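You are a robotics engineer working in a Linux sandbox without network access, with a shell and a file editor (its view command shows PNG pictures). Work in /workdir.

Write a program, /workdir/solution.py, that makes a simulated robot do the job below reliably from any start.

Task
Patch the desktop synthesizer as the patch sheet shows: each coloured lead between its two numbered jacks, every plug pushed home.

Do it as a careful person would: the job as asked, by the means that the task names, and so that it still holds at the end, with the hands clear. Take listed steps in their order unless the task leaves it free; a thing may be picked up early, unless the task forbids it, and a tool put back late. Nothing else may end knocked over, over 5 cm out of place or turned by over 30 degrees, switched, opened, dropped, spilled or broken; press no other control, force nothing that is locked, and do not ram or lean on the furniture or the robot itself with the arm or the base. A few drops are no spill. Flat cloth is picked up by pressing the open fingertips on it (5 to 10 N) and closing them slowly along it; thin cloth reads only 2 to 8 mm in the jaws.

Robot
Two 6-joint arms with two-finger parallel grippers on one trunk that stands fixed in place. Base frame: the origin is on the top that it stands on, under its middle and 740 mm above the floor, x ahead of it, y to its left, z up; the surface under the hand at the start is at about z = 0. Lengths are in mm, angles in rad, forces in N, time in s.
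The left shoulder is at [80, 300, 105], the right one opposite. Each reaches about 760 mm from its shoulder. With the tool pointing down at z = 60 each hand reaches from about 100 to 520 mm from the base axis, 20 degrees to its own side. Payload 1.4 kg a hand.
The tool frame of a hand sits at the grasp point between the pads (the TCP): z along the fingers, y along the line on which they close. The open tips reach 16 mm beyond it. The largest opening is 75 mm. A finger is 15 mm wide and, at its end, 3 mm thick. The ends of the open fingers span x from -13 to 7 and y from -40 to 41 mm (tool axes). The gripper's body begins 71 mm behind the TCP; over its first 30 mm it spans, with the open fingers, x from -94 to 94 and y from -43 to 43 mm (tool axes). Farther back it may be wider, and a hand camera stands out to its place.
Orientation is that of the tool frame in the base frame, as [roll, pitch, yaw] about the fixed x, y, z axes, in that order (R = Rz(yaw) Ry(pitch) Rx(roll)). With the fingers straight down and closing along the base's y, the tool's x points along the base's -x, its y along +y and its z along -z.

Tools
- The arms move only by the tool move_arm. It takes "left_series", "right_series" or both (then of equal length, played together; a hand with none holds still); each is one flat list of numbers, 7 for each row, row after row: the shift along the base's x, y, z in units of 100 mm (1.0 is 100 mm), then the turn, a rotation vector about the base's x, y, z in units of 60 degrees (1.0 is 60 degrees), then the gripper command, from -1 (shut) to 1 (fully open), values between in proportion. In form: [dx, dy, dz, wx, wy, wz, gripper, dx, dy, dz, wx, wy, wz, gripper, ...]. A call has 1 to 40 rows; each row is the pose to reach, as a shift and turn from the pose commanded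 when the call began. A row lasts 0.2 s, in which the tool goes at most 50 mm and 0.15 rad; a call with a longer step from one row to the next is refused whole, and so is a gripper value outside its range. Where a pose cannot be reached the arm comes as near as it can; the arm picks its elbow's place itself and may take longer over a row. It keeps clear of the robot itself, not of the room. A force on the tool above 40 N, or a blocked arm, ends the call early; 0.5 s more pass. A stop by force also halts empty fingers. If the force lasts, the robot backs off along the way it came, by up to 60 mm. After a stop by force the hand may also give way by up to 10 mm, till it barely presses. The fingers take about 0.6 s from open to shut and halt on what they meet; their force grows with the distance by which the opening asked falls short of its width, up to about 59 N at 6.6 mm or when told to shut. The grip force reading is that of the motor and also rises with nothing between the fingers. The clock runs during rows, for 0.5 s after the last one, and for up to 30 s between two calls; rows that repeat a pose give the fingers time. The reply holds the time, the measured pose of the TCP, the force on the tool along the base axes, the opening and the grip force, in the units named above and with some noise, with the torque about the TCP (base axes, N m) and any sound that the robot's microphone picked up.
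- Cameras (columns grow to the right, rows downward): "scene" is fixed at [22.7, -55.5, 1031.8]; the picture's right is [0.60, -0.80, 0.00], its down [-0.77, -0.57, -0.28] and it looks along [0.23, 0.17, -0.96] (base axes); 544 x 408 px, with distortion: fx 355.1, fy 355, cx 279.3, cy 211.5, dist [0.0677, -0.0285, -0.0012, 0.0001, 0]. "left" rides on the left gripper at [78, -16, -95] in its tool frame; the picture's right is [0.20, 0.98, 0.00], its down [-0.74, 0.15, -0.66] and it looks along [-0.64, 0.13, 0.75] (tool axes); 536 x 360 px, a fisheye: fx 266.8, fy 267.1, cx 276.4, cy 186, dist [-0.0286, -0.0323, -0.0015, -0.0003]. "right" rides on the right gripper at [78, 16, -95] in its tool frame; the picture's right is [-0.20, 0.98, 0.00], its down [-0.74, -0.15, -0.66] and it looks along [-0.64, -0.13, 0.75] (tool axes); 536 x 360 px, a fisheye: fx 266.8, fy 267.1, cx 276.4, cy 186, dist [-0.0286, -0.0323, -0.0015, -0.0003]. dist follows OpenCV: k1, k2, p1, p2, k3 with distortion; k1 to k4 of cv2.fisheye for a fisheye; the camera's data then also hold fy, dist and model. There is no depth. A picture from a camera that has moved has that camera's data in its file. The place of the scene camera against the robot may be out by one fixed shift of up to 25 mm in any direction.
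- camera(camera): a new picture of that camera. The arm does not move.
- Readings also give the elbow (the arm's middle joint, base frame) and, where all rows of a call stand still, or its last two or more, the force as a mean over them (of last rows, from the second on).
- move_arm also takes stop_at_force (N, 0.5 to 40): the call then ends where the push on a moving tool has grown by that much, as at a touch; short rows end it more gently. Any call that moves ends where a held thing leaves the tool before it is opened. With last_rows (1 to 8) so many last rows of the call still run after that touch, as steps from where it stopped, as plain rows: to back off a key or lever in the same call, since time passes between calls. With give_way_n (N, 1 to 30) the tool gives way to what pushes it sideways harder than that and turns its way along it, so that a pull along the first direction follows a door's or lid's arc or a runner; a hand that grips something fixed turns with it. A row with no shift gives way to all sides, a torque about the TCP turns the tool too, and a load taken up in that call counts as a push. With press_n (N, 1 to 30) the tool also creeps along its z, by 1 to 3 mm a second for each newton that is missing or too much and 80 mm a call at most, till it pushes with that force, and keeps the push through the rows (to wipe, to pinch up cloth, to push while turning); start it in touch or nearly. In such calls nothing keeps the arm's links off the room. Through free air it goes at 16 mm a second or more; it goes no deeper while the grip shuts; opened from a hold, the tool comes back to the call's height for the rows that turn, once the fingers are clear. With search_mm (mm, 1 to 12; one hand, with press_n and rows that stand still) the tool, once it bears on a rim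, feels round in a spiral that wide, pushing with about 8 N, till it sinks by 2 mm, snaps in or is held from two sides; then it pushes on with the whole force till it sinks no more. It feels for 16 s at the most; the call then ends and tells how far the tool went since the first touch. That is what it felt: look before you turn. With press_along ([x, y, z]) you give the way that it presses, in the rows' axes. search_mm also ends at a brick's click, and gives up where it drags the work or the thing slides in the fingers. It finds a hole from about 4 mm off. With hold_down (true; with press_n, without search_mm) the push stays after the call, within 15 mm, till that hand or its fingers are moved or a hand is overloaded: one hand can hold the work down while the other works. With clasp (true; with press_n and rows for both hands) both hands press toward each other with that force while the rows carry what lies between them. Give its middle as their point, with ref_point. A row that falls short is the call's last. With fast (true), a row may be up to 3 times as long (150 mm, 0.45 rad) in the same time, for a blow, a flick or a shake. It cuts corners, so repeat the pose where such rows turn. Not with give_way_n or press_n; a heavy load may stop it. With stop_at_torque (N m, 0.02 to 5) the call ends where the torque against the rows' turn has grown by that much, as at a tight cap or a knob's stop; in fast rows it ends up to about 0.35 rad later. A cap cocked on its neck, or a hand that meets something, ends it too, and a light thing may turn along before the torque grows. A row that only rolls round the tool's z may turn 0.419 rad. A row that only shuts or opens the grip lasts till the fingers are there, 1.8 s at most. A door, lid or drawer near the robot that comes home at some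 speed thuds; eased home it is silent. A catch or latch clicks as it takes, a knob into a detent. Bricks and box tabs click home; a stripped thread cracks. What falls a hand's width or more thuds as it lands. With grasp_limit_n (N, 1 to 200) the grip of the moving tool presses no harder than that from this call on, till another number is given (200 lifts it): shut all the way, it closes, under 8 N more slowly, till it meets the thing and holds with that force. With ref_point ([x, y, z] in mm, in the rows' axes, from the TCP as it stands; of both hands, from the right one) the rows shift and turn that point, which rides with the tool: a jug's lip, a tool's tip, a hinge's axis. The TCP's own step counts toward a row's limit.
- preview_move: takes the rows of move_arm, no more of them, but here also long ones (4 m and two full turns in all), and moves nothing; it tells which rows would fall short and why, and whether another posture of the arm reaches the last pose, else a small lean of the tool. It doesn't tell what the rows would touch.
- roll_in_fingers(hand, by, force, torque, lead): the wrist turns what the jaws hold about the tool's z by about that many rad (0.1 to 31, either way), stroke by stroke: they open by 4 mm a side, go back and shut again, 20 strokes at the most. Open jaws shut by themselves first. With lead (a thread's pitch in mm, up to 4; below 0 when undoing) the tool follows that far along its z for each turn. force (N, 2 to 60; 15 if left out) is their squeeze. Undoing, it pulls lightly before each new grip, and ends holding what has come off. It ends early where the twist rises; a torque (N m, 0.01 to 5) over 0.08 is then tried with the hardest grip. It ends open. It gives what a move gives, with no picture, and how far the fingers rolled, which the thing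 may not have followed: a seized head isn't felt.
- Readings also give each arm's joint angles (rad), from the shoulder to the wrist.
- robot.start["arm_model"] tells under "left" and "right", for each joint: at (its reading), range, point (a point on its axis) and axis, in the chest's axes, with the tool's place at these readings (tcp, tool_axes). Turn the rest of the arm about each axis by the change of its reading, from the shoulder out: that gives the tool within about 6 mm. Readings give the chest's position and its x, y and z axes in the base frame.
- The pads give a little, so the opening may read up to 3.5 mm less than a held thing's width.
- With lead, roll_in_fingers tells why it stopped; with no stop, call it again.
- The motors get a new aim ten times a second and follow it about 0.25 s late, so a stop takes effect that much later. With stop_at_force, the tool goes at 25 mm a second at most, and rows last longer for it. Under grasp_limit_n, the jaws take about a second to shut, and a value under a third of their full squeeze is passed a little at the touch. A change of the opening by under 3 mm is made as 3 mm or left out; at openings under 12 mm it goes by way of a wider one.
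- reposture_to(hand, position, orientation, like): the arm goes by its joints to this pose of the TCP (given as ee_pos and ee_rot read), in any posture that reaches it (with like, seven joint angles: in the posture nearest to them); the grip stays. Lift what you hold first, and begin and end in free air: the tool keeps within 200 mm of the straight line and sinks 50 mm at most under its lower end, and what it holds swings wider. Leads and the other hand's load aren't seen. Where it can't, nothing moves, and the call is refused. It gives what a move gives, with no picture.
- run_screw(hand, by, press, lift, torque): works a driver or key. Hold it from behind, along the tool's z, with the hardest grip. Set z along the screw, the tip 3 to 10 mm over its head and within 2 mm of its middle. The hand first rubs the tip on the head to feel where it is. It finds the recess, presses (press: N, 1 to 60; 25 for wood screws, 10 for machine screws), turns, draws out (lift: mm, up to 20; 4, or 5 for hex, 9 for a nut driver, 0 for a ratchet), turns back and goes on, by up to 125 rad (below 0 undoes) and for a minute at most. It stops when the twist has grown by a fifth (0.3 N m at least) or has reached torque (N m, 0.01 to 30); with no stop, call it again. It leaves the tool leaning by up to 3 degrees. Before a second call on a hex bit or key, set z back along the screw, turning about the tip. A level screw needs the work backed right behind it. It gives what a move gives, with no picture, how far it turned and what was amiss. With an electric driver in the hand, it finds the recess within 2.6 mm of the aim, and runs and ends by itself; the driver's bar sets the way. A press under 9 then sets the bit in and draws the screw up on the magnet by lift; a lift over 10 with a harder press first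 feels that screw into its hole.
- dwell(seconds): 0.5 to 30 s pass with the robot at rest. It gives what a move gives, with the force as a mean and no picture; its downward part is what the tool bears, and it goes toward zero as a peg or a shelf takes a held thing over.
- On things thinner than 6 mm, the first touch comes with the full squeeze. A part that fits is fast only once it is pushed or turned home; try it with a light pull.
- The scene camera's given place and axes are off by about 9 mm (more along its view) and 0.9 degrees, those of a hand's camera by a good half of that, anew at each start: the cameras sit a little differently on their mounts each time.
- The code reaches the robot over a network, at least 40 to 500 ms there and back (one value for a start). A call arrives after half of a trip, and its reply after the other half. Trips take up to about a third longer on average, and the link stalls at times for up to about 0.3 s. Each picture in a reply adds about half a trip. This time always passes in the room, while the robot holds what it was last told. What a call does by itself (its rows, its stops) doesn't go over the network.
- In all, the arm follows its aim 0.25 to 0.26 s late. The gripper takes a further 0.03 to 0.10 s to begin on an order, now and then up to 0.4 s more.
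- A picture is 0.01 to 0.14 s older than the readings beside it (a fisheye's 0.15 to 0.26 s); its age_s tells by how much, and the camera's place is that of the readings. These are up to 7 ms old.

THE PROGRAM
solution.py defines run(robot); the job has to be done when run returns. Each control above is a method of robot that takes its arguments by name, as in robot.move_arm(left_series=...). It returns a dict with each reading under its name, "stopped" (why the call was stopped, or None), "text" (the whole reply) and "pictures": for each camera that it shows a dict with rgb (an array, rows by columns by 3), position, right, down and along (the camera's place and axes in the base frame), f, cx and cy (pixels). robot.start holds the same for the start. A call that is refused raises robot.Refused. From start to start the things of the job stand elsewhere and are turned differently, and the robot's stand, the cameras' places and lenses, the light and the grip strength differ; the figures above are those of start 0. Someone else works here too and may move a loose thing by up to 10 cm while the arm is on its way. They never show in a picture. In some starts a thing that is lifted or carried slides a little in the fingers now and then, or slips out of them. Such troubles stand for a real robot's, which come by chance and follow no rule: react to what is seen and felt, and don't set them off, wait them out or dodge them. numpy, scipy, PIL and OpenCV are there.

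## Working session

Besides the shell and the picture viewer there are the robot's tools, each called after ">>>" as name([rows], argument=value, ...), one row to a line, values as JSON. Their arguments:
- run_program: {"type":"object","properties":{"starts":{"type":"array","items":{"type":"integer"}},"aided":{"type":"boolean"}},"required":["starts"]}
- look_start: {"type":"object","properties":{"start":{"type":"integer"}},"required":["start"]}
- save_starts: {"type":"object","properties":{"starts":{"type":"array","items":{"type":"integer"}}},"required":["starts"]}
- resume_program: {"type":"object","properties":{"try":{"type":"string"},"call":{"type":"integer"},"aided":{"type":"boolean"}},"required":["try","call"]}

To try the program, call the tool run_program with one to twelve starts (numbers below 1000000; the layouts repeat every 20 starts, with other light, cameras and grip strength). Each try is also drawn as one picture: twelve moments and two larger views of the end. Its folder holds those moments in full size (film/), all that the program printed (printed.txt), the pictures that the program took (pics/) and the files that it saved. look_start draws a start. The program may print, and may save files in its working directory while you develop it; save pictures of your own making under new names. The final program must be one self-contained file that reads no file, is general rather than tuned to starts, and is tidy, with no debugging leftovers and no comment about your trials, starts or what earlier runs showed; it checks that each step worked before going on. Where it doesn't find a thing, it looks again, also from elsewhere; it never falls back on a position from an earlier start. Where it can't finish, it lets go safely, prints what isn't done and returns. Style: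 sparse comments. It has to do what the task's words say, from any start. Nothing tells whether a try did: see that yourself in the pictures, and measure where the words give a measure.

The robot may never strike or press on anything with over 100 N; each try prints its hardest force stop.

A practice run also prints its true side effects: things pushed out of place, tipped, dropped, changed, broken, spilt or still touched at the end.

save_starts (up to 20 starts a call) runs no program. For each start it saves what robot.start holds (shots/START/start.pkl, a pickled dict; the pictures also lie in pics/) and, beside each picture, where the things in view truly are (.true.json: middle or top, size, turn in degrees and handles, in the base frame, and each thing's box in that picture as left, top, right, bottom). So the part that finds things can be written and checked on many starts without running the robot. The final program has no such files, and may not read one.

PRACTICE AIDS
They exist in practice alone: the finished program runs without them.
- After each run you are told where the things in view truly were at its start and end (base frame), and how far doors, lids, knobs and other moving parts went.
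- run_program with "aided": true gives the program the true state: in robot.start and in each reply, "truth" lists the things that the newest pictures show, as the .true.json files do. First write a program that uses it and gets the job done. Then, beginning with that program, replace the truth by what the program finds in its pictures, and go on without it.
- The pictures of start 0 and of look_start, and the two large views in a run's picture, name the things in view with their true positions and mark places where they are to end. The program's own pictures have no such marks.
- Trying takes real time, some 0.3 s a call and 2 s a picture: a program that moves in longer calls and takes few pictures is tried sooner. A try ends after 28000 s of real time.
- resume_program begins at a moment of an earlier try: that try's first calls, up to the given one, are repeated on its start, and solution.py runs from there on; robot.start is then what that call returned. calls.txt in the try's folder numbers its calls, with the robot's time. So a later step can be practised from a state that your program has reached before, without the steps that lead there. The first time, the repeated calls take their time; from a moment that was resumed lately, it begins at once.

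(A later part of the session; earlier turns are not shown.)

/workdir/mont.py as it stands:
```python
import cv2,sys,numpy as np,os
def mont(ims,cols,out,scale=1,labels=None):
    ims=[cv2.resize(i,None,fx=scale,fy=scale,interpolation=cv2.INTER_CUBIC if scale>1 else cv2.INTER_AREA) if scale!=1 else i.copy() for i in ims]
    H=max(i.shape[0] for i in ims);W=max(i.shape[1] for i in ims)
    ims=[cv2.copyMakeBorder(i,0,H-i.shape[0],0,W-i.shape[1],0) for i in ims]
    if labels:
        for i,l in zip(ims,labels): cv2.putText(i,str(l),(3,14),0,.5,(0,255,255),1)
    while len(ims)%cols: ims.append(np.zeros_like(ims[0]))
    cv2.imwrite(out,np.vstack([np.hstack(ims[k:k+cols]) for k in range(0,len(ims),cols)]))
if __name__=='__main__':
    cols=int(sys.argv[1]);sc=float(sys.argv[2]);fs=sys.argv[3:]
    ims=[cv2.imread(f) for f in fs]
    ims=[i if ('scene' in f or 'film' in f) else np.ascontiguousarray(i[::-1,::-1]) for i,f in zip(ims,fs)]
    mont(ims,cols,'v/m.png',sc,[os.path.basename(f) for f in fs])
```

```bash
cd /workdir && cat p3_job.py dbg.py build.py sh.py off.py
```

```text
def aimed(point, yaw, tilt, distance):
    """The tool pointing at `point` from `distance` away."""
    rotation = pointing(yaw, tilt)
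    return frame(rotation, point - distance * rotation[:, 2])


def placed(rotation, part, point):
    """The tool turned by `rotation`, with its point `part` at `point`."""
    return frame(rotation, point - rotation @ part)


def upright(held, yaw, normal=UP):
    """The tool's rotation, with this heading, that has the held plug point straight into the panel."""
    rotation = pointing(yaw, slant(held))
    return turn(np.cross(rotation @ held.axis, -normal)) @ rotation


def slant(held):
    return np.arctan2(held.axis[0], held.axis[2])


def slanted(angle, reach):
    """A plug in the fingers at this angle to them, with its barrel's face `reach` from the pads."""
    axis = np.array([np.sin(angle), 0, np.cos(angle)])
    return Plug(PAD + reach * axis, axis)


def crossing(eye_a, point_a, eye_b, point_b):
    """Where the second line of sight comes nearest to the first, and how near."""
    rays = np.array([unit(point_a - eye_a), -unit(point_b - eye_b)]).T
    lengths = np.linalg.lstsq(rays, eye_b - eye_a, rcond=None)[0]
    return eye_b - lengths[1] * rays[:, 1], np.linalg.norm(rays @ lengths - (eye_b - eye_a))


class Patcher:
    GRIP = 19.0

    def __init__(self, robot):
        self.robot, readings = robot, dict(robot.start)
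        self.arms = [Arm(robot, side, readings) for side in ('left', 'right')]
        self.panel = Panel()
        self.patch, self.seated = None, {}

    # Getting to know the desk

    def first_sight(self, arm):
        for x, y in ((275, 90), (275, 180), (250, 0), (330, 60), (220, 120), (330, 200)):
            arm.move(aimed(np.array([x, arm.outward * y, PANEL_HEIGHT]), -arm.outward * 20 * DEG, 15 * DEG, 135))
            view = arm.look('find')
            result = self.panel.search(view)
            if result and len(result[1]) >= 12 and {0, 7} <= set(result[1][result[1] < 16] % 8):
                return view, result
        raise Setback('the synthesizer is not in sight')

    def survey(self, arm):
        arm.opening, side = 75, arm.outward
        view, result = self.first_sight(arm)
        views, results, mount = [view], [result], arm.mount
        guess = frame(turn([0, 0, heading(result[0][:3, 0])]), np.r_[result[0][:2, 3], PANEL_HEIGHT])

        def fit(tips=None):
            sightings = [(self.panel.places(found), pixels) for _, found, pixels in results]
            calibrate(arm, views, sightings, guess, mount, tips)

        fit()
        for y, yaw, tilt, distance in ((70, 0, 10, 90), (120, -40, 5, 80), (80, -65, 25, 90), (20, -30, 38, 90),
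                                       (120, 25, 20, 80), (140, -10, -8, 50)):
            goal = aimed(into(arm.panel, [0, side * y, 0]), side * yaw * DEG, tilt * DEG, distance)
            if arm.solve(goal) is not None and arm.move(goal):
                view = arm.look('cal')
                result = self.panel.search(view, arm.panel)
                if result:
                    views.append(view)
                    results.append(result)
                    fit()
        tips = fingertip_pixels(views, mount)
        dbg.dump('tips_' + arm.side, (tips, mount, arm.mount)); dbg.mark(views[-1], tips, (255, 0, 255), pix=True)  #D
        fit(tips)
        arm.white = paper_tint(views, arm.panel)
        if len(self.panel.marks) == len(JACKS):
            tracked = [(view, self.panel.track(view, arm.panel)) for view in views]
            self.panel.learn(*zip(*[(view, result[0]) for view, result in tracked if result]))

    def read_patch(self, arm):
        for yaw, tilt, distance in ((-20, 62, 170), (-35, 68, 140), (-8, 55, 190), (-25, 72, 110)):
            goal = aimed(into(arm.panel, [BACK + 150, 0, 110]), arm.outward * yaw * DEG, tilt * DEG, distance)
            if self.patch is None and arm.solve(goal) is not None and arm.move(goal):
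                self.patch = read_sheet(arm.look('sheet'), arm.panel)
        dbg.say('patch', self.patch)  #D

    def locate(self, arm, view):
        """The panel's pose in this view, or None; the arm's own idea of it follows."""
        result = self.panel.track(view, arm.panel)
        if result:
            arm.panel = frame(turn([0, 0, heading(result[0][:3, 0])]), result[0][:3, 3])
        return result and result[0]

    def overlook(self, arm, x, y):
        """A pose from which the camera looks down on this place, given in the panel's frame."""
        point = into(arm.panel, [x, y, -35])
        for tilt, distance in ((3, 135), (12, 145), (25, 150), (38, 150)):
            for share in (0, 0.6, 1):
                goal = aimed(point, share * arm.bearing(point), tilt * DEG, distance)
                if arm.solve(goal) is not None:
                    return goal
        return None

    def park(self, arm):
        arm.opening = 0
        arm.move(self.overlook(arm, -45, arm.outward * 310))

    # Finding and picking up a plug

    def loose_plugs(self, arm, view, colour):
        def over_panel(points):
            local = out_of(arm.panel, points)
            return (local[..., 0] > FRONT) & (local[..., 0] < BACK) & (np.abs(local[..., 1]) < CHEEK)

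        def beside_panel(points):
            lifted = view.eye + (points - view.eye) * (view.eye[2] - PANEL_HEIGHT) / (view.eye[2] - 15)
            return ~over_panel(lifted) & (out_of(arm.panel, points)[..., 0] < BACK + 130)

        standing = [view.project(into(arm.panel, JACKS[jack] + 17 * UP))
                    for jack, name in self.seated.items() if name == colour]
        plugs = []
        for height, allowed in ((15, beside_panel), (PANEL_HEIGHT + BARREL_RADIUS, over_panel)):
            for rough in spot_plugs(view, colour, height, allowed):
                if all(np.linalg.norm(view.project(rough.middle) - pixel) > 16 for pixel in standing):
                    spread = np.array([4, 3, 3, 4 * DEG, 7 * DEG])
                    plug = fit_plug([view], rough, np.cross(UP, rough.axis), spread, colour)
                    plug.front += (plug.middle - view.eye) * (height - plug.middle[2]) / (plug.middle - view.eye)[2]
                    dbg.log('   plug', colour, plug.middle, plug.axis, float(rough.score), float(plug.score))  #D
                    if plug.score > (2.45 if colour == 'white' else 1.85):
                        plugs.append(plug)
        return sorted(plugs, key=lambda plug: -plug.score)

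    def find(self, arm, colour):
        side = arm.outward
        arm.opening = 0
        for x, y in ((-45, 300), (-30, 400), (-30, 190), (60, 300), (-110, 230), (-10, 60), (-120, 60)):
            goal = self.overlook(arm, x, side * y)
            if goal is not None and arm.move(goal):
                view = arm.look('seek')
                plugs = self.loose_plugs(arm, view, colour)
                if plugs:
                    return view, plugs
        raise Setback('not found')

    def grasp_pose(self, arm, plug):
        point = plug.at(-self.GRIP)
        for lean in (25, 20, 15, 8, 0, -10):
            grasp = placed(pointing(heading(-plug.axis), -lean * DEG), PAD, point)
            if arm.solve(grasp) is not None and arm.solve(shifted(grasp, 38 * UP)) is not None:
                return grasp
        raise Setback('the plug lies out of reach')

    def pick(self, arm, colour, view, plug):
        arm.opening = 32
        arm.move(shifted(self.grasp_pose(arm, plug), 38 * UP))
        near = arm.look('near')
        seen = fit_plug([near], plug, np.cross(UP, plug.axis), np.array([4, 3, 3, 4 * DEG, 4 * DEG]), colour)
        middle, gap = crossing(view.eye, plug.middle, near.eye, seen.middle)
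        dbg.log('   near', seen.middle, seen.axis, float(seen.score), 'cross', middle, float(gap))  #D
        if seen.score < 1.7:
            raise Setback('the plug is no longer there')
        middle = near.eye + (seen.middle - near.eye) * (plug.middle[2] - near.eye[2]) / (seen.middle - near.eye)[2]
        axis = unit(seen.axis * [1, 1, 0])
        plug = Plug(middle + BARREL / 2 * axis, axis)
        grasp = self.grasp_pose(arm, plug)
        arm.move(shifted(grasp, 16 * UP), straight=True, pace=15)
        for depth in (4, 8, 12):
            arm.move(shifted(grasp, -depth * UP), straight=True, pace=8, free=False)
            dbg.log('   down', depth, arm.pose[:3, 3] - grasp[:3, 3])  #D
            if arm.pose[2, 3] > grasp[2, 3] - depth + 2.5:
                break
        arm.grip(0, rows=4)
        if not 10 < arm.width < 16:
            raise Setback('the grasp missed')
        held = plug.moved(np.linalg.inv(arm.pose))
        arm.move(shifted(arm.pose, 40 * UP), straight=True, pace=20, free=False)
        return self.in_hand(arm, arm.look('held'), colour, slanted(slant(held), (held.front - PAD) @ held.axis), 6)

    def in_hand(self, arm, view, colour, guess, doubt):
        """The held plug in the tool's frame."""
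        tool = arm.pose_at(view.q)
        spread = np.array([3, 1.0, 1.5, doubt * DEG, 1.2 * DEG])
        held = fit_plug([view], guess.moved(tool), tool[:3, 1], spread, colour, held=True).moved(np.linalg.inv(tool))
        reach = (held.front - PAD) @ held.axis
        dbg.log('   held', 'slant', float(np.degrees(slant(held))), 'side', float(np.degrees(held.axis[1])), 'reach', float(reach), 'pad', held.at(-reach), 'tip', held.tip, 'score', float(held.score))  #D
        if not 10 < arm.width < 16 or held.score < 1.2:
            raise Setback('the plug slipped')
        return held

    # Standing the plug up in the fingers

    def approach(self, arm, jack, held):
        """A heading with which the arm can push the held plug into the jack, or None."""
        hole = into(arm.panel, JACKS[jack])
        for share in (0.3, 0.55, 0.8, 1.0, 0.0):
            yaw = share * arm.bearing(hole)
            poses = [placed(upright(held, yaw), held.tip, hole + height * UP) for height in (25, -PIN)]
            if all(arm.solve(pose, 5 * DEG) is not None for pose in poses):
                return yaw
        return None

    def stand_up(self, arm, colour, jack, held):
        reach = (held.front - PAD) @ held.axis
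        angles = [angle for angle in np.arange(15, 50, 5) * DEG
                  if self.approach(arm, jack, slanted(angle - 4 * DEG, reach)) is not None]
        if not angles:
            raise Setback('the jack is out of reach')
        for _ in range(3):
            if slant(held) < angles[0] + 9 * DEG:
                return held
            held = self.pivot(arm, colour, held, angles[0])
        raise Setback('the plug would not stand up')

    def pivot(self, arm, colour, held, angle):
        """Hold the plug lightly and swing the hand round its tip, which rests against the cheek."""
        reach = (held.front - PAD) @ held.axis
        length, tilt = reach + PIN, angle
        leans = np.linspace(slant(held) - tilt, 0, 7)

        def sweep(x, oblique):
            normal = arm.panel[:3, 1] * arm.outward
            yaw = heading(normal) - arm.outward * oblique
            foot = into(arm.panel, [x, arm.outward * (CHEEK + PIN_RADIUS), -22])
            poses = [placed(pointing(yaw, tilt), PAD, foot + length * (np.sin(lean) * level(yaw) + np.cos(lean) * UP)
                            + 6 * part * UP - 4 * level(yaw)) for lean, part in zip(leans, np.linspace(0, 1, 7))]
            return shifted(poses[0], 14 * normal), poses, normal

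        options = [(x, oblique * DEG) for oblique in (15, 25, 35, 45) for x in (-30, 10, 50)]
        for option in options:
            ready, poses, normal = sweep(*option)
            if all(arm.solve(pose, 4 * DEG) is not None for pose in (shifted(ready, 35 * UP), poses[0], poses[-1])):
                break
        else:
            raise Setback('the cheek is out of reach')
        dbg.log('pivot', option[0], float(np.degrees(option[1])), float(np.degrees(angle)))  #D
        arm.move(shifted(ready, 35 * UP))
        self.locate(arm, arm.look('cheek'))
        ready, poses, normal = sweep(*option)
        arm.move(ready, straight=True, pace=20)
        arm.grip(0, rows=2, grasp_limit_n=3)
        arm.move(*poses, straight=True, pace=7, free=False)
        arm.grip(0, rows=2, grasp_limit_n=200)
        arm.move(shifted(arm.pose, 8 * normal + 8 * UP), shifted(arm.pose, 10 * normal + 45 * UP),
                 straight=True, pace=20, free=False)
        return self.in_hand(arm, arm.look('stood'), colour, slanted(angle + 3 * DEG, reach), 9)

    # Plugging in

    def landing(self, arm, q, held, panel):
        """How far the shoulder must drop to bring the tip to the panel, and where it lands in the panel's frame."""
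        drop = 0.0
        for _ in range(3):
            there = q + drop * np.eye(6)[1]
            tip = into(arm.pose_at(there), held.tip)
            way = arm.chain.jacobian(there + arm.offsets, tip)[:3, 1] @ panel[:3, :3]
            drop -= out_of(panel, tip)[2] / way[2]
        return drop, out_of(panel, into(arm.pose_at(q + drop * np.eye(6)[1]), held.tip)), -way[2]

    def line_up(self, arm, held, panel, jack):
        """Trim the wrist till lowering the shoulder alone would land the tip in the hole."""
        for _ in range(6):
            miss = (JACKS[jack] - self.landing(arm, arm.q, held, panel)[1])[:2]
            dbg.log('   miss', miss)  #D
            if np.linalg.norm(miss) < 0.6:
                return
            trims = np.eye(6)[3:5] * 0.01
            effects = np.array([(self.landing(arm, arm.q + trim, held, panel)[1] - JACKS[jack])[:2] + miss
                                for trim in trims])
            arm.follow([arm.q + np.linalg.solve(effects.T, miss) @ trims], hold=0)

    def plug_in(self, arm, colour, jack, held):
        yaw = self.approach(arm, jack, held)
        if yaw is None:
            raise Setback('the jack is out of reach')

        def over(panel, height):
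            return placed(upright(held, yaw, panel[:3, 2]), held.tip, into(panel, JACKS[jack] + height * UP))

        arm.move(shifted(over(arm.panel, 45), -20 * level(yaw)), over(arm.panel, 14))
        for attempt in range(6):
            view = arm.look('hover')
            panel, held = self.locate(arm, view), self.in_hand(arm, view, colour, held, 3)
            if panel is None:
                raise Setback('the panel is hidden')
            tip = out_of(panel, into(arm.pose, held.tip)) - JACKS[jack]
            dbg.log('   tip', tip, 'axis', np.degrees(panel[:3, :3].T @ arm.pose[:3, :3] @ held.axis)[:2]); dbg.mark(view, into(panel, JACKS[jack]), (255, 0, 0))  #D
            if attempt == 0 or np.linalg.norm(tip[:2]) > 5:
                arm.move(over(panel, 7), straight=True, pace=10)
                continue
            self.line_up(arm, held, panel, jack)
            drop, _, lever = self.landing(arm, arm.q, held, panel)
            arm.follow(list(arm.q + np.outer(np.linspace(0.3, 1, 4) * (drop + 9 / lever), np.eye(6)[1])), free=False)
            view = arm.look('land')
            panel = self.locate(arm, view)
            tip = out_of(panel, into(arm.pose, held.tip)) - JACKS[jack]
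            dbg.say('   landed', colour, jack, tip, arm.force); dbg.mark(view, [into(panel, JACKS[jack]), into(arm.pose, held.tip)], (255, 0, 0))  #D
            if tip[2] < -4.5:
                break
            arm.follow([arm.q - 8 / lever * np.eye(6)[1]], free=False)
        else:
            raise Setback('the pin did not find the hole')
        for force in (0, 0, 6, 12, 18, 24, 30):
            depth = out_of(panel, into(arm.pose, held.tip))[2]
            goal = over(panel, max(depth - 13, -PIN - 1))
            q = arm.nearest(goal, arm.q)
            push = arm.chain.jacobian(q + arm.offsets, into(goal, held.tip))[:3].T @ (-force * panel[:3, 2])
            arm.command(list(np.linspace(arm.aim, q + arm.sag + np.sign(q - arm.q) * arm.play + push / JOINT_STIFFNESS, 5)[1:]))
            dbg.say('   push', force, out_of(panel, into(arm.pose, held.tip)) - JACKS[jack], arm.force, [l for l in arm.readings['text'].split('\n') if 'click' in l or 'sound' in l])  #D
            if force in (6, 30): arm.look('push')  #D
        arm.command([arm.q + arm.sag] * 2)
        arm.grip(30)
        arm.look('let')
        arm.move(shifted(arm.pose, 30 * UP - 12 * level(yaw)), shifted(arm.pose, 70 * UP - 45 * level(yaw)), straight=True, pace=25, free=False)
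        arm.look('off')
        self.seated[jack] = colour

    def run(self):
        for arm in self.arms:
            arm.move(aimed(np.array([275, arm.outward * 320, 20]), 0, 10 * DEG, 150))
        for arm in self.arms:
            self.survey(arm)
            self.read_patch(arm)
            self.park(arm)
        for arm, colour, jacks in ((self.arms[0], 'green', (10, 5)), (self.arms[1], 'purple', (15, 3))):
            for jack in jacks:
                try:
                    view, plugs = self.find(arm, colour)
                    held = self.pick(arm, colour, view, min(plugs, key=lambda plug: plug.middle[0]))
                    held = self.stand_up(arm, colour, jack, held)
                    self.plug_in(arm, colour, jack, held)
                except Setback as why:
                    dbg.say('SETBACK', colour, jack, why)
                    arm.grip(30); arm.move(shifted(arm.pose, 40 * UP), straight=True, free=False)
                    break
                dbg.scene(self.robot)
            self.park(arm)


def run(robot):
    Patcher(robot).run()
import numpy as np, pickle, cv2, os, time
np.set_printoptions(precision=1,suppress=True,linewidth=200)
N=[0]; CALL=[0]; T=[0.]; ON=os.path.basename(os.getcwd())!='workdir'; LAST={}
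def fmt(a): return ' '.join(f'{x:.2f}' if isinstance(x,(float,np.floating)) else str(x) for x in a)
def log(*a):
    s=f'[{T[0]:.1f}] '+fmt(a)
    if ON: open('log.txt','a').write(s+'\n')
    else: print(s)
def say(*a): log(*a); print(f'[{T[0]:.0f}]',fmt(a))
def move(arm,r):
    T[0]=r['t']
    extra=[l for l in r['text'].split('\n') if not any(l.startswith(k) for k in ('t:','left_','right_','chest','left joints','right joints'))]
    log('   mv',arm.side[0],arm.pose[:3,3],'lag',np.degrees(arm.aim-arm.q),'F',arm.force,'w',arm.width,*extra)
def picture(arm,view,pic,tag):
    view.n=N[0]; N[0]+=1; log('   pic',view.n,arm.side[0],tag)
    if ON:
        os.makedirs('d',exist_ok=True)
        pickle.dump(dict(pic=pic,q=view.q,pose=view.pose,side=arm.side,tag=tag,tool=arm.pose,mount=arm.mount,offsets=arm.offsets,panel=arm.panel,white=arm.white,t=T[0]),open(f'd/{view.n:03d}.pkl','wb'))
def mark(view,P,col=(0,255,0),pix=False):
    if ON: pickle.dump((view.n,np.asarray(P).reshape(-1,2) if pix else view.project(np.asarray(P,float).reshape(-1,3)),col),open('marks.pkl','ab'))
def dump(name,obj):
    if ON: pickle.dump(obj,open(name+'.pkl','wb'))
def scene(robot,tag=''):
    r=robot.camera(camera='scene'); n=N[0]; N[0]+=1; log('   pic',n,'s',tag)
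    pickle.dump(dict(pic=r['pictures']['scene'],side='scene',tag=tag,t=T[0]),open(f'd/{n:03d}.pkl','wb'))
    if r.get('truth'):
        t=r['truth']; t=t['things'] if isinstance(t,dict) else t
        log('   truth',[(x['name'][:3],x['centre'],x.get('tilt')) for x in t if 'plug' in x['name']])
import sys,re
parts=['p1_core.py','p2_vision.py',sys.argv[2] if len(sys.argv)>2 else 'p3_job.py']
s=''.join(open(p).read() for p in parts)
if len(sys.argv)>1 and sys.argv[1]=='final':
    s='\n'.join(l for l in s.split('\n') if not l.rstrip().endswith('#D'))
    s=re.sub(r"\.look\('[^']*'\)",'.look()',s).replace("look(self, tag='')",'look(self)').replace('Refused as why:','Refused:')
    assert 'dbg' not in s
open('solution.py','w').write(s); open('src.py','w').write(s); compile(s,'s','exec'); print(len(s.split('\n')),'lines')
# sh.py RUN cols scale [crop=x0,y0,x1,y1] [nomark] sel...   sel: number, a:b, or tag
import sys,pickle,glob,numpy as np,cv2
from mont import mont
run=sys.argv[1]; cols=int(sys.argv[2]); sc=float(sys.argv[3]); sel=sys.argv[4:]
crop=[list(map(int,a[5:].split(','))) for a in sel if a.startswith('crop=')]; nomark='nomark' in sel
sel=[a for a in sel if not a.startswith('crop=') and a!='nomark']
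ims=[];lab=[]
for rd in sorted(glob.glob(f'runs/{run}')):
    fs=sorted(glob.glob(rd+'/d/*.pkl')); M={}
    try:
        f=open(rd+'/marks.pkl','rb')
        while True:
            n,p,c=pickle.load(f); M.setdefault(n,[]).append((p,c))
    except Exception: pass
    idx=[]
    for a in sel:
        if ':' in a: idx+=list(range(len(fs)))[slice(*[int(v) if v else None for v in a.split(':')])]
        elif a.lstrip('-').isdigit(): idx.append(int(a)%len(fs))
        else: idx+=[int(l.split()[2]) for l in open(rd+'/log.txt') if '   pic ' in l and l.split()[-1]==a]
    for i in idx:
        d=pickle.load(open(fs[i],'rb')); im=np.ascontiguousarray(d['pic']['rgb'][:,:,::-1]); H,W=im.shape[:2]; hand=d['side']!='scene'
        if hand: im=np.ascontiguousarray(im[::-1,::-1])
        x0,y0,x1,y1=crop[0] if crop and hand else (0,0,W,H)
        im=cv2.resize(im[y0:y1,x0:x1],None,fx=sc,fy=sc,interpolation=cv2.INTER_CUBIC if sc>1 else cv2.INTER_AREA)
        for p,c in ([] if nomark else M.get(i,[])):
            for u,v in p:
                if np.isfinite(u+v) and abs(u)+abs(v)<5000: cv2.circle(im,(int(((W-1-u-x0+.5)*sc-.5)*16),int(((H-1-v-y0+.5)*sc-.5)*16)),16 if sc>=1 else 12,c[::-1],-1,cv2.LINE_AA,4)
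        ims.append(im);lab.append(f"{rd.split('start')[1]}:{i} {d['tag']} {d['side'][0]}")
mont(ims,cols,'v/m.png',1,lab)
from src import *
import pickle,glob,re
import dbg
dbg.log=lambda *a:None
ST=pickle.load(open('/workdir/shots/0/start.pkl','rb'))
def load(run,tags=None,side=None):
    out=[]; lag={}; last={}
    for l in open(f'/workdir/runs/{run}/log.txt'):
        m=re.search(r'mv (.) .*?lag \[(.*?)\]',l)
        if m: last[m[1]]=np.array(m[2].split(),float)
        m=re.search(r'pic (\d+) (.) ?(.*)',l)
        if m and m[2]!='s' and (tags is None or m[3].strip() in tags) and (side is None or side[0]==m[2]):
            d=pickle.load(open(f'/workdir/runs/{run}/d/{int(m[1]):03d}.pkl','rb')); v=View(d['pic'],d['q'],d['pose'],d.get('white',np.ones(3))); v.d=d; v.n=int(m[1]); v.lag=last.get(m[2]); out.append(v)
    return out
def arm(side):
    class R: start=ST; camera=lambda camera: ST
    a=Arm(R,side,dict(ST)); a.look(); return a
```

```bash
cd /workdir && grep -v -E 'track|dot ' runs/013_start0/log.txt | sed -n '/seek/,$p' | cut -c1-220 | head -90; python sh.py '013_start0' 4 0.8 held cheek stood
```

```text
[71.4]    pic 15 l seek
[71.4]    plug green [260.3 355.8  15. ] [-1.  0.  0.] 0.84 2.55
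[71.4]    plug green [336.9 329.3  15. ] [-1.  0.  0.] 0.74 2.55
[74.1]    mv l [266.4 355.   62. ] lag [ 0.1  0.8 -0.6  0.2  0.4  0.3] F [-4.1 -0.5 -0.5] w 31.80
[74.1]    pic 16 l near
[74.1]    near [260.  356.1  11.7] [-1.   0.  -0.1] 2.42 cross [259.1 355.3  18.2] 0.17
[76.0]    mv l [266.2 354.6  38.9] lag [ 0.1  0.5  0.6 -0.6  0.5 -0.8] F [0.2 0.4 1.1] w 31.80
[77.8]    mv l [266.1 355.5  26.9] lag [-0.2  1.3  1.5 -2.2  0.1 -0.6] F [5.6 0.4 8.1] w 31.80
[77.8]    down 4 [0.5 0.2 3.3]
[79.4]    mv l [265.  355.3  26.8] lag [-0.4  1.4  1.2 -2.2 -0.  -0.5] F [ 4.2 -0.7  7.2] w 12.60
[81.0]    mv l [266.3 355.1  66.3] lag [-0.2 -0.8 -0.3  0.3 -0.  -0.1] F [ 3.3  1.  -3. ] w 12.60
[81.0]    pic 17 l held
[81.0]    held slant 59.32 side 2.55 reach 17.57 pad [-0.7 -0.  10.7] tip [40.2  2.1 34.9] score 1.88
[81.0] pivot -30 15.00 15.00
[85.2]    mv l [288.5 280.2 105.8] lag [ 0.3 -1.   0.8 -0.6  0.5  0.6] F [ 2.3 -0.1  1.5] w 12.60
[85.2]    pic 18 l cheek
[87.0]    mv l [288.3 279.8  71. ] lag [ 0.3  0.4  0.6 -0.4  0.1  0.4] F [ 0.1 -0.3  2. ] w 12.60
[88.0]    mv l [287.9 279.4  69. ] lag [ 0.2  0.2  0.3 -0.1  0.1  0.4] F [1.4 0.5 1. ] w 13.30
[90.8]    mv l [279.3 247.1  91.5] lag [ 0.9  0.3 -0.5 -0.6 -2.8  0.9] F [-1.1  3.5  0.4] w 13.60
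[91.9]    mv l [278.9 246.8  91.6] lag [ 0.8  0.3 -0.5 -0.7 -2.9  0.7] F [-1.7  4.4 -1.7] w 12.60
[93.7]    mv l [277.8 258.1 136.9] lag [-0.4  0.5 -0.5 -0.1 -0.4 -0.6] F [-3.3  0.  -3.5] w 12.60
[93.7]    pic 19 l stood
[93.7]    held slant 36.84 side -0.18 reach 17.00 pad [-0.6 -0.2  9.9] tip [27.6 -0.3 47.6] score 2.11
[93.7] pivot -30 15.00 15.00
[95.3]    mv l [284.1 263.9 117.5] lag [-0.6 -0.6  0.8 -0.6 -0.6 -0.6] F [ 2.  -1.4  0.9] w 12.60
[95.3]    pic 20 l cheek
[97.2]    mv l [284.5 264.6  80. ] lag [-0.3  0.4  0.4 -0.1 -0.3 -0.4] F [ 0.3 -0.7  1.3] w 12.60
[98.2]    mv l [283.9 265.1  77.9] lag [-0.2 -0.1  0.4 -0.2 -0.3 -0.4] F [ 0.7 -0.5  1.7] w 13.60
[100.5]    mv l [278.9 242.8  88.9] lag [ 0.9  0.2 -0.8  0.1 -1.5  0.8] F [-1.9  2.5 -1.3] w 13.60
[101.5]    mv l [278.6 242.2  88.9] lag [ 0.5  0.2 -0.8 -0.1 -1.7  0.3] F [-0.3  2.7 -1.6] w 12.60
[103.3]    mv l [276.9 253.  134.3] lag [-0.5 -0.2 -0.8  0.2 -0.3 -0.6] F [-0.7  0.1 -2.4] w 12.60
[103.3]    pic 21 l stood
[103.3]    held slant 29.05 side -0.14 reach 16.81 pad [-0.9 -0.4 10. ] tip [21.9 -0.5 50.9] score 2.17
[103.3] pivot -30 15.00 15.00
[105.0]    mv l [282.  259.3 118.6] lag [-0.2 -0.4  0.5 -0.3 -0.4 -0.3] F [ 2.  -1.8  0.8] w 12.60
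[105.0]    pic 22 l cheek
[106.9]    mv l [282.5 258.5  83. ] lag [ 0.1  0.6  0.4 -0.2  0.4  0.2] F [0.3 0.1 2.3] w 12.60
[107.9]    mv l [282.  259.3  81.6] lag [ 0.1  0.2  0.4 -0.3  0.2  0.2] F [0.1 0.7 0.6] w 13.60
[109.9]    mv l [278.1 239.   88.7] lag [ 0.5  0.1 -0.6 -0.1 -1.5  0.4] F [-1.5  4.  -2.3] w 13.60
[110.9]    mv l [278.1 239.   88.7] lag [ 0.5  0.1 -0.6 -0.1 -1.5  0.4] F [-2.2  2.1 -2.1] w 12.60
[112.8]    mv l [277.1 249.9 134.5] lag [-0.4 -0.3 -0.7  0.2 -0.2 -0.5] F [-0.9 -0.9 -1.4] w 12.60
[112.8]    pic 23 l stood
[112.8]    held slant 23.66 side -0.32 reach 17.12 pad [-1.4 -0.3 10.1] tip [17.5 -0.6 53.3] score 2.14
[112.8] SETBACK green 10 the plug would not stand up
[114.4]    mv l [277.8 250.2 136.5] lag [-0.3 -0.3 -0.2 -0.1 -0.2 -0.5] F [-1.4 -0.5 -2.3] w 29.70
[116.0]    mv l [285.5 247.9 175.7] lag [-0.2  0.1 -0.4  0.2 -0.  -0. ] F [-2.   0.5 -2.7] w 29.70
[119.5]    mv l [259.6 359.  149.5] lag [-0.6  0.   0.7 -0.3 -0.7 -0.8] F [ 0.8 -1.6  1.3] w 0.00
[120.9]    mv r [ 257.4 -243.2  147.1] lag [ 0.5  0.5 -0.8  0.5  0.5  0.6] F [-2.7 -1.4 -2.6] w 0.00
[120.9]    pic 24 r seek
[120.9]    plug purple [ 256.6 -251.    15. ] [-1.   0.   0.1] 0.72 2.34
[120.9]    plug purple [ 332.1 -275.1   15. ] [-1.  -0.   0.1] 0.71 2.42
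[120.9]    plug purple [ 336.2 -274.6   15. ] [-1.  -0.1 -0.1] 0.41 2.23
[123.9]    mv r [ 263.7 -250.    62.5] lag [-0.5  0.6 -0.2  0.2 -0.5 -0.5] F [-3.6 -0.9  0.1] w 31.80
[123.9]    pic 25 r near
[123.9]    near [ 256.5 -252.1    8. ] [-1.  0.  0.] 2.20 cross [ 255.  -250.8   19.5] 0.30
[125.8]    mv r [ 261.1 -251.4   40. ] lag [-0.3  0.5  0.5 -0.4  0.3 -0.4] F [0.  0.8 1.6] w 31.80
[127.6]    mv r [ 261.2 -251.5   23.7] lag [-0.2  0.9  0.9 -1.3  0.1 -0.1] F [-0.4  0.5  3.9] w 31.80
[127.6]    down 4 [-0.4 -0.   0. ]
[129.2]    mv r [ 261.2 -251.5   23.7] lag [-0.2  0.9  0.9 -1.3  0.1 -0.1] F [1.  0.9 3.6] w 12.60
[130.8]    mv r [ 262.6 -250.9   61.7] lag [-0.1 -0.9 -0.4  0.7 -0.1  0. ] F [-1.4  0.1 -2.1] w 12.60
[130.8]    pic 26 r held
[130.8]    held slant 57.59 side -0.20 reach 18.16 pad [-0.5 -0.1 10.3] tip [40.2 -0.3 36.1] score 2.14
[130.8] pivot -30 15.00 15.00
[134.7]    mv r [ 284.7 -172.1  105.8] lag [ 0.1 -0.7  0.3 -0.1  0.4  0.4] F [3.2 0.5 1. ] w 12.60
[134.7]    pic 27 r cheek
[136.6]    mv r [ 285.6 -173.    72.3] lag [-0.3  0.4  0.7 -0.5 -0.  -0. ] F [ 0.2 -0.4  1.7] w 12.60
[137.7]    mv r [ 285.9 -172.8   71.5] lag [-0.3  0.4  0.5 -0.2 -0.  -0. ] F [0.1 0.  2. ] w 13.30
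[140.5]    mv r [ 274.3 -139.3   88.8] lag [ 0.5  0.4 -0.8 -1.4 -2.6  0.1] F [-2.7 -5.2 -2. ] w 13.60
[141.5]    mv r [ 274.  -138.8   88.8] lag [ 0.4  0.4 -0.8 -1.4 -2.6 -0. ] F [ 0.2 -4.4 -0.7] w 12.90
[143.3]    mv r [ 274.9 -150.   132.9] lag [-0.1 -0.8 -0.6  0.4  0.2 -0.1] F [-0.1  1.2 -2.3] w 12.90
[143.3]    pic 28 r stood
[143.3]    held slant 38.49 side 0.78 reach 17.77 pad [-0.6  0.1 10. ] tip [29.1  0.7 47.4] score 1.92
[143.3] pivot -30 15.00 15.00
[145.0]    mv r [ 282.  -159.7  115.8] lag [-0.2 -0.7  0.6 -0.3 -0.3 -0.2] F [1.9 2.8 0.8] w 12.90
[145.0]    pic 29 r cheek
[146.9]    mv r [ 281.3 -159.9   80.7] lag [-0.2  0.8  0.4 -0.3  0.2  0.2] F [ 0.1 -0.6  1.8] w 12.90
[147.9]    mv r [ 281.4 -160.9   78.3] lag [-0.1  0.2  0.4 -0.3  0.1  0.2] F [-1.1 -2.2 -0.1] w 13.60
[150.3]    mv r [ 274.2 -136.2   87.1] lag [ 0.6  0.3 -1.  -0.8 -1.6  0.3] F [-2.  -4.2 -2.3] w 13.60
[151.3]    mv r [ 274.3 -135.5   87.4] lag [ 0.4  0.3 -0.9 -0.8 -1.8  0. ] F [-1.3 -4.3 -1.5] w 12.90
[153.2]    mv r [ 273.8 -147.4  131.4] lag [-0.1 -0.2 -1.1  0.6  0.2  0.1] F [-1.7 -1.4 -3.5] w 12.90
[153.2]    pic 30 r stood
[153.2]    held slant 32.23 side 0.89 reach 17.18 pad [-0.7  0.2  9.9] tip [24.4  1.  49.9] score 1.87
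[153.2] pivot -30 15.00 15.00
[154.8]    mv r [ 280.1 -154.7  115.9] lag [-0.4 -0.6  0.3 -0.2 -0.4 -0.6] F [1.4 3.1 1.7] w 12.90
[154.8]    pic 31 r cheek
[156.7]    mv r [ 280.1 -154.9   82.5] lag [-0.3  0.4  0.8 -0.8 -0.  -0.4] F [0.1 0.1 1.4] w 12.90
[157.7]    mv r [ 279.4 -155.4   80.3] lag [-0.3  0.4  0.3 -0.4 -0.  -0.4] F [-1.5  0.7  1.5] w 13.60
[160.5]    mv r [ 274.2 -134.3   88.1] lag [ 0.2  0.2 -0.5 -1.2 -1.7 -0. ] F [-1.6 -3.2 -2.1] w 13.60
[161.5]    mv r [ 274.2 -134.3   88.1] lag [ 0.2  0.2 -0.5 -1.2 -1.7 -0. ] F [-1.3 -3.5 -1.9] w 12.90
[163.3]    mv r [ 275.4 -144.3  132.4] lag [-0.3 -0.7 -0.5  0.5  0.1 -0.3] F [-1.4  0.7 -2. ] w 12.90
```

View /workdir/v/m.png

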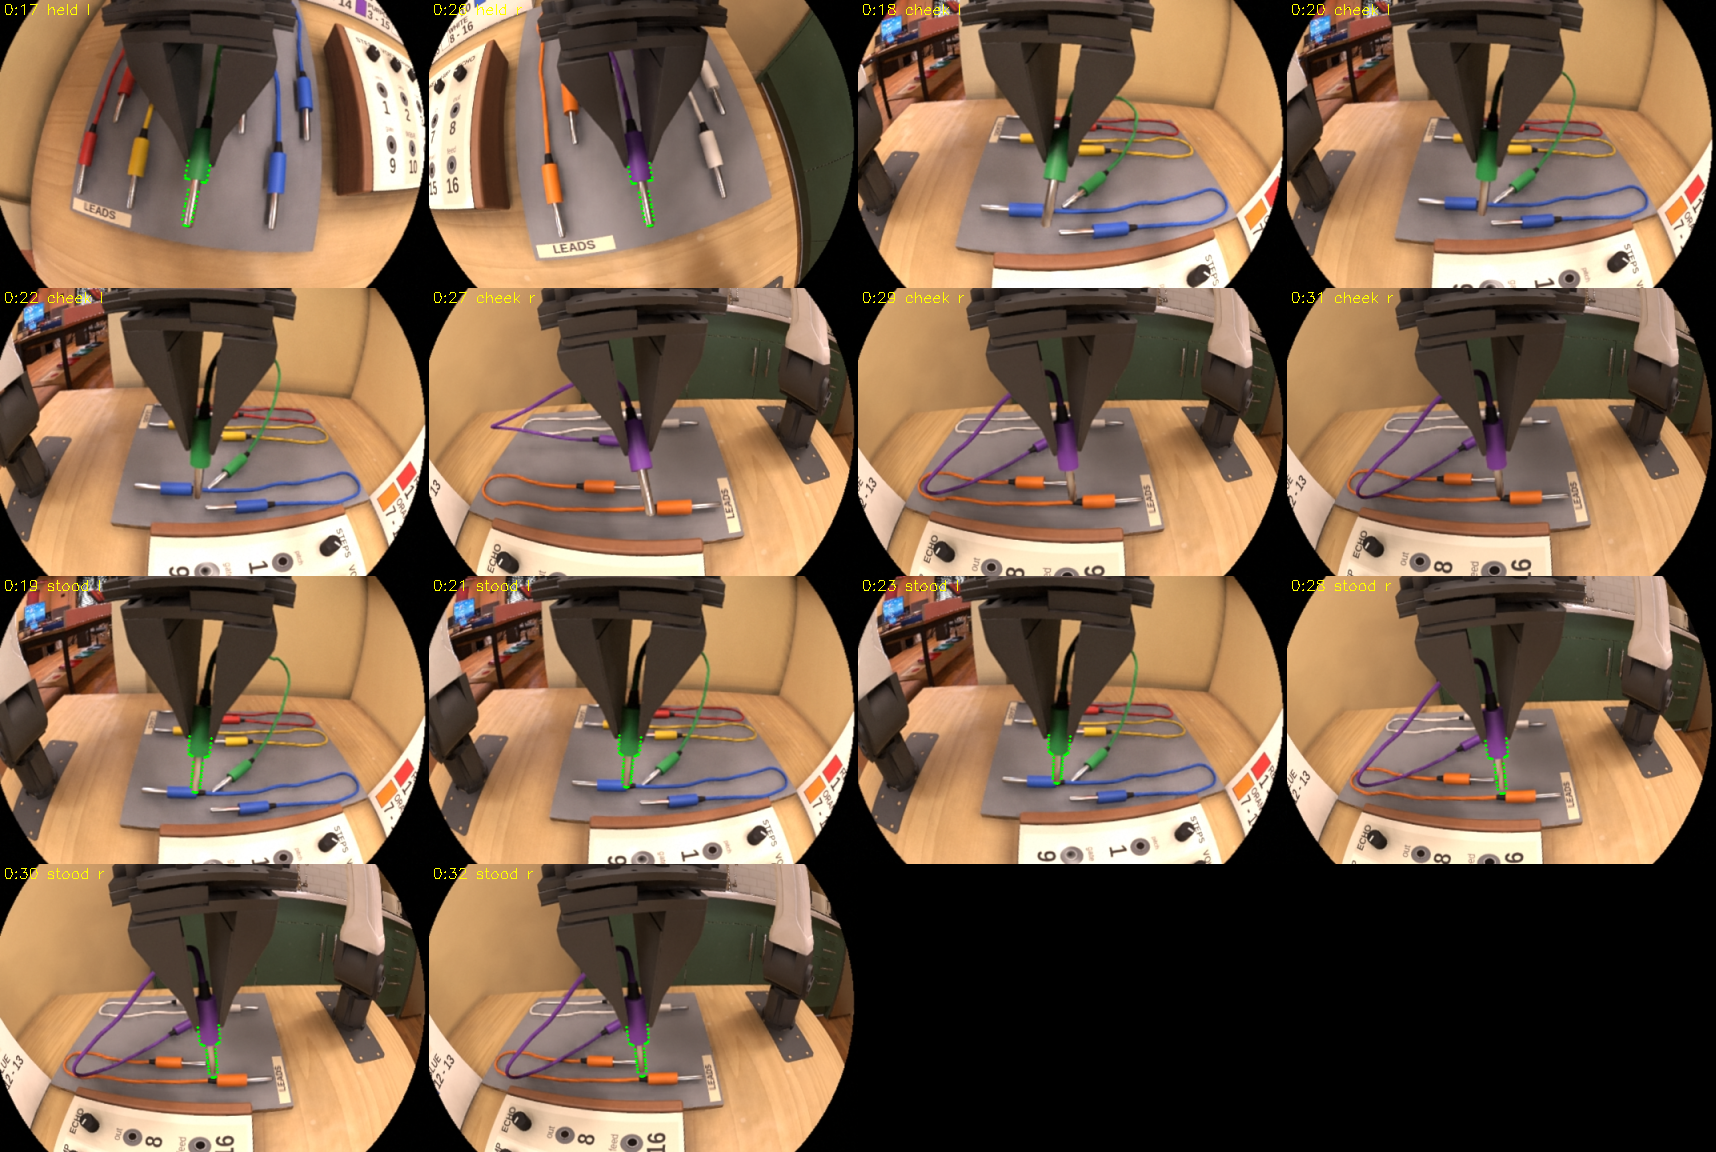

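```bash
cd /workdir && grep -v -E 'dot ' runs/013_start8/log.txt | sed -n '/hover/,/seek/p' | cut -c1-200 | head -70; python sh.py '013_start8' 4 2 crop=150,100,370,340 hover land push let off
```

```text
[112.9]    pic 22 l hover
[112.9]    track 29 29 [ 2.5  0.7 -0.4] [-0.3  1.1 -0. ] 0.04
[112.9]    held slant 20.94 side -0.66 reach 18.44 pad [-3.4  0.3 10.8] tip [13.9 -0.2 56.1] score 2.32
[112.9]    tip [-2.   0.7 12.7] axis [-0.1  0.3]
[114.9]    mv l [228.5 112.7 114. ] lag [-0.3  0.   0.5 -0.7 -0.2 -0.2] F [ 0.8 -0.8  1.7] w 12.90
[114.9]    pic 23 l hover
[114.9]    track 28 28 [-0.3 -0.3 -0.3] [-0.3  1.2  0. ] 0.04
[114.9]    held slant 24.51 side -0.80 reach 18.33 pad [-4.5  0.3 11.5] tip [15.6 -0.4 55.5] score 2.28
[114.9]    tip [-2.3  1.7  7.2] axis [-3.6  1. ]
[114.9]    miss [ 3.1 -2.9]
[116.4]    mv l [230.3 111.  114.4] lag [-0.1 -0.  -0.1 -0.9  0.5 -0.2] F [-1.6  0.4 -0.9] w 12.90
[116.4]    miss [ 0.9 -0.8]
[117.3]    mv l [230.2 110.2 115. ] lag [-0.2 -0.   0.  -0.9  0.1 -0.1] F [-1.6  1.7 -1.5] w 12.90
[117.3]    miss [ 1.  -0.1]
[118.2]    mv l [231.4 110.6 115.1] lag [-0.1 -0.  -0.1 -0.7  0.2 -0.1] F [-0.6 -0.1 -0.3] w 12.90
[118.2]    miss [-0.5 -0.7]
[119.1]    mv l [230.9 110.2 115.1] lag [-0.1 -0.  -0.1 -0.3 -0.3 -0.1] F [ 0.7 -1.6  0.7] w 12.90
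[119.1]    miss [ 0.1 -0.1]
[120.8]    mv l [231.2 109.1 106.4] lag [-0.2  1.5  0.8 -1.   0.  -0.1] F [-2.6  2.4  4.8] w 12.90
[120.8]    pic 24 l land
[120.8]    track 27 27 [-0.9 -0.8  0.1] [-0.3  1.1 -0.1] 0.04
[120.8]    landed green 10 [ 0.1  0.7 -0.6] [-2.6  2.4  4.8]
[122.3]    mv l [231.4 109.6 115.7] lag [ 0.  -0.4  0.1 -0.4  0.  -0.1] F [ 2.  -2.8  0.1] w 12.90
[122.3]    pic 25 l hover
[122.3]    track 28 28 [0.7 0.4 0.7] [-0.4  1.1  0.1] 0.05
[122.3]    held slant 23.23 side -0.17 reach 19.63 pad [-5.5  0.5 11.9] tip [14.1  0.4 57.5] score 2.46
[122.3]    tip [ 3.2 -0.7  6.9] axis [-2.1  1.5]
[122.3]    miss [-2.4 -0.5]
[123.8]    mv l [228.3 111.1 115. ] lag [ 0.  -0.1 -0.1 -0.3 -0.2  0.1] F [-1.9  0.9 -1.8] w 12.90
[123.8]    miss [ 1.6 -2.2]
[124.7]    mv l [229.5 110.2 114.9] lag [-0.1 -0.  -0.2 -0.9 -0.1 -0.1] F [-0.9 -1.2  1. ] w 12.90
[124.7]    miss [ 0.2 -1. ]
[125.5]    mv l [229.2 109.7 115.1] lag [-0.  -0.  -0.  -1.  -0.1 -0.1] F [-1.   2.1 -2.9] w 12.90
[125.5]    miss [ 0.7 -0.3]
[126.4]    mv l [230.5 109.5 115.3] lag [-0.1 -0.  -0.1 -0.7  0.1 -0.1] F [ 0.9  0.  -0.9] w 12.90
[126.4]    miss [-1.1 -0.2]
[127.3]    mv l [229.3 109.8 115.2] lag [-0.  -0.  -0.1 -0.1 -0.2 -0.1] F [-2.   1.4 -2.1] w 12.90
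[127.3]    miss [ 0.5 -0.4]
[128.2]    mv l [229.9 109.6 115.2] lag [-0.1 -0.  -0.1 -0.8 -0.  -0.1] F [-2.4  2.  -1.7] w 12.90
[129.9]    mv l [229.9 108.4 100.7] lag [-0.3  0.6 -0.2 -0.2  0.  -0.1] F [-1.2  1.  -0.6] w 12.90
[129.9]    pic 26 l land
[129.9]    track 27 27 [-0.1 -0.4  0.1] [-0.4  1.1 -0. ] 0.05
[129.9]    landed green 10 [-0.9  1.1 -8.5] [-1.2  1.  -0.6]
[131.9]    mv l [224.5 111.7  95.3] lag [-0.1  0.4  1.5 -2.3  0.1  0.2] F [0.5 0.5 6.4] w 12.90
[131.9]    push 0 [ -0.7   0.1 -13.2] [0.5 0.5 6.4] []
[133.4]    mv l [225.3 112.8  94.2] lag [-0.2  1.8  2.  -2.9 -0.2 -0.1] F [-3.4  0.6 11.7] w 12.90
[133.4]    push 0 [  0.2   1.  -14.3] [-3.4  0.6 11.7] []
[134.9]    mv l [223.9 112.4  92.4] lag [ 0.1  2.8  3.2 -1.3 -0.3  0.4] F [-2.7  2.  16.3] w 12.90
[134.9]    push 6 [ -1.3   0.7 -16.2] [-2.7  2.  16.3] []
[134.9]    pic 27 l push
[136.6]    mv l [224.8 111.9  84.7] lag [-0.4  3.2  3.7  1.7 -1.2  0.2] F [-1.3  0.8 18. ] w 12.90
[136.6]    push 12 [ -0.4   0.6 -23.9] [-1.3  0.8 18. ] []
[138.1]    mv l [224.  112.2  74. ] lag [-0.2  3.2  3.8  4.7 -2.1 -0.1] F [-0.3 -0.4 19.4] w 12.90 heard: snap
[138.1]    push 18 [ -1.9   1.4 -34.8] [-0.3 -0.4 19.4] []
[139.6]    mv l [222.3 112.   73.3] lag [ 0.1  3.2  4.   7.  -2.2  0.2] F [ 0.9  1.2 17.4] w 12.90
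[139.6]    push 24 [ -3.7   1.4 -35.5] [ 0.9  1.2 17.4] []
[141.1]    mv l [221.1 114.   69.7] lag [-0.3  3.8  4.9  8.8 -2.7 -0.3] F [ 0.2 -1.1 21.1] w 12.90
[141.1]    push 30 [ -5.5   4.1 -39.2] [ 0.2 -1.1 21.1] []
[141.1]    pic 28 l push
[142.8]    mv l [226.1 110.9  76.1] lag [-0.1  0.5  0.7 -0.1 -0.6 -0.2] F [ 0.1  3.8 -0.2] w 12.90
[144.3]    mv l [225.8 110.8  75.2] lag [-0.1  0.3  0.7 -0.1 -0.5 -0.1] F [-0.4  1.6  0.8] w 29.70
[144.3]    pic 29 l let
[146.7]    mv l [182.8 121.2 145.4] lag [-0.1 -0.5 -0.7  0.2  0.   0.3] F [ 1.4  0.7 -2.2] w 29.70
[146.7]    pic 30 l off
[146.7]    pic 31 s 
[149.8]    mv l [206.  302.4 151.8] lag [-1.   0.1 -0.5 -0.1 -0.6 -0.7] F [-0.6 -1.  -2.3] w 0.00
[149.8]    pic 32 l seek
```

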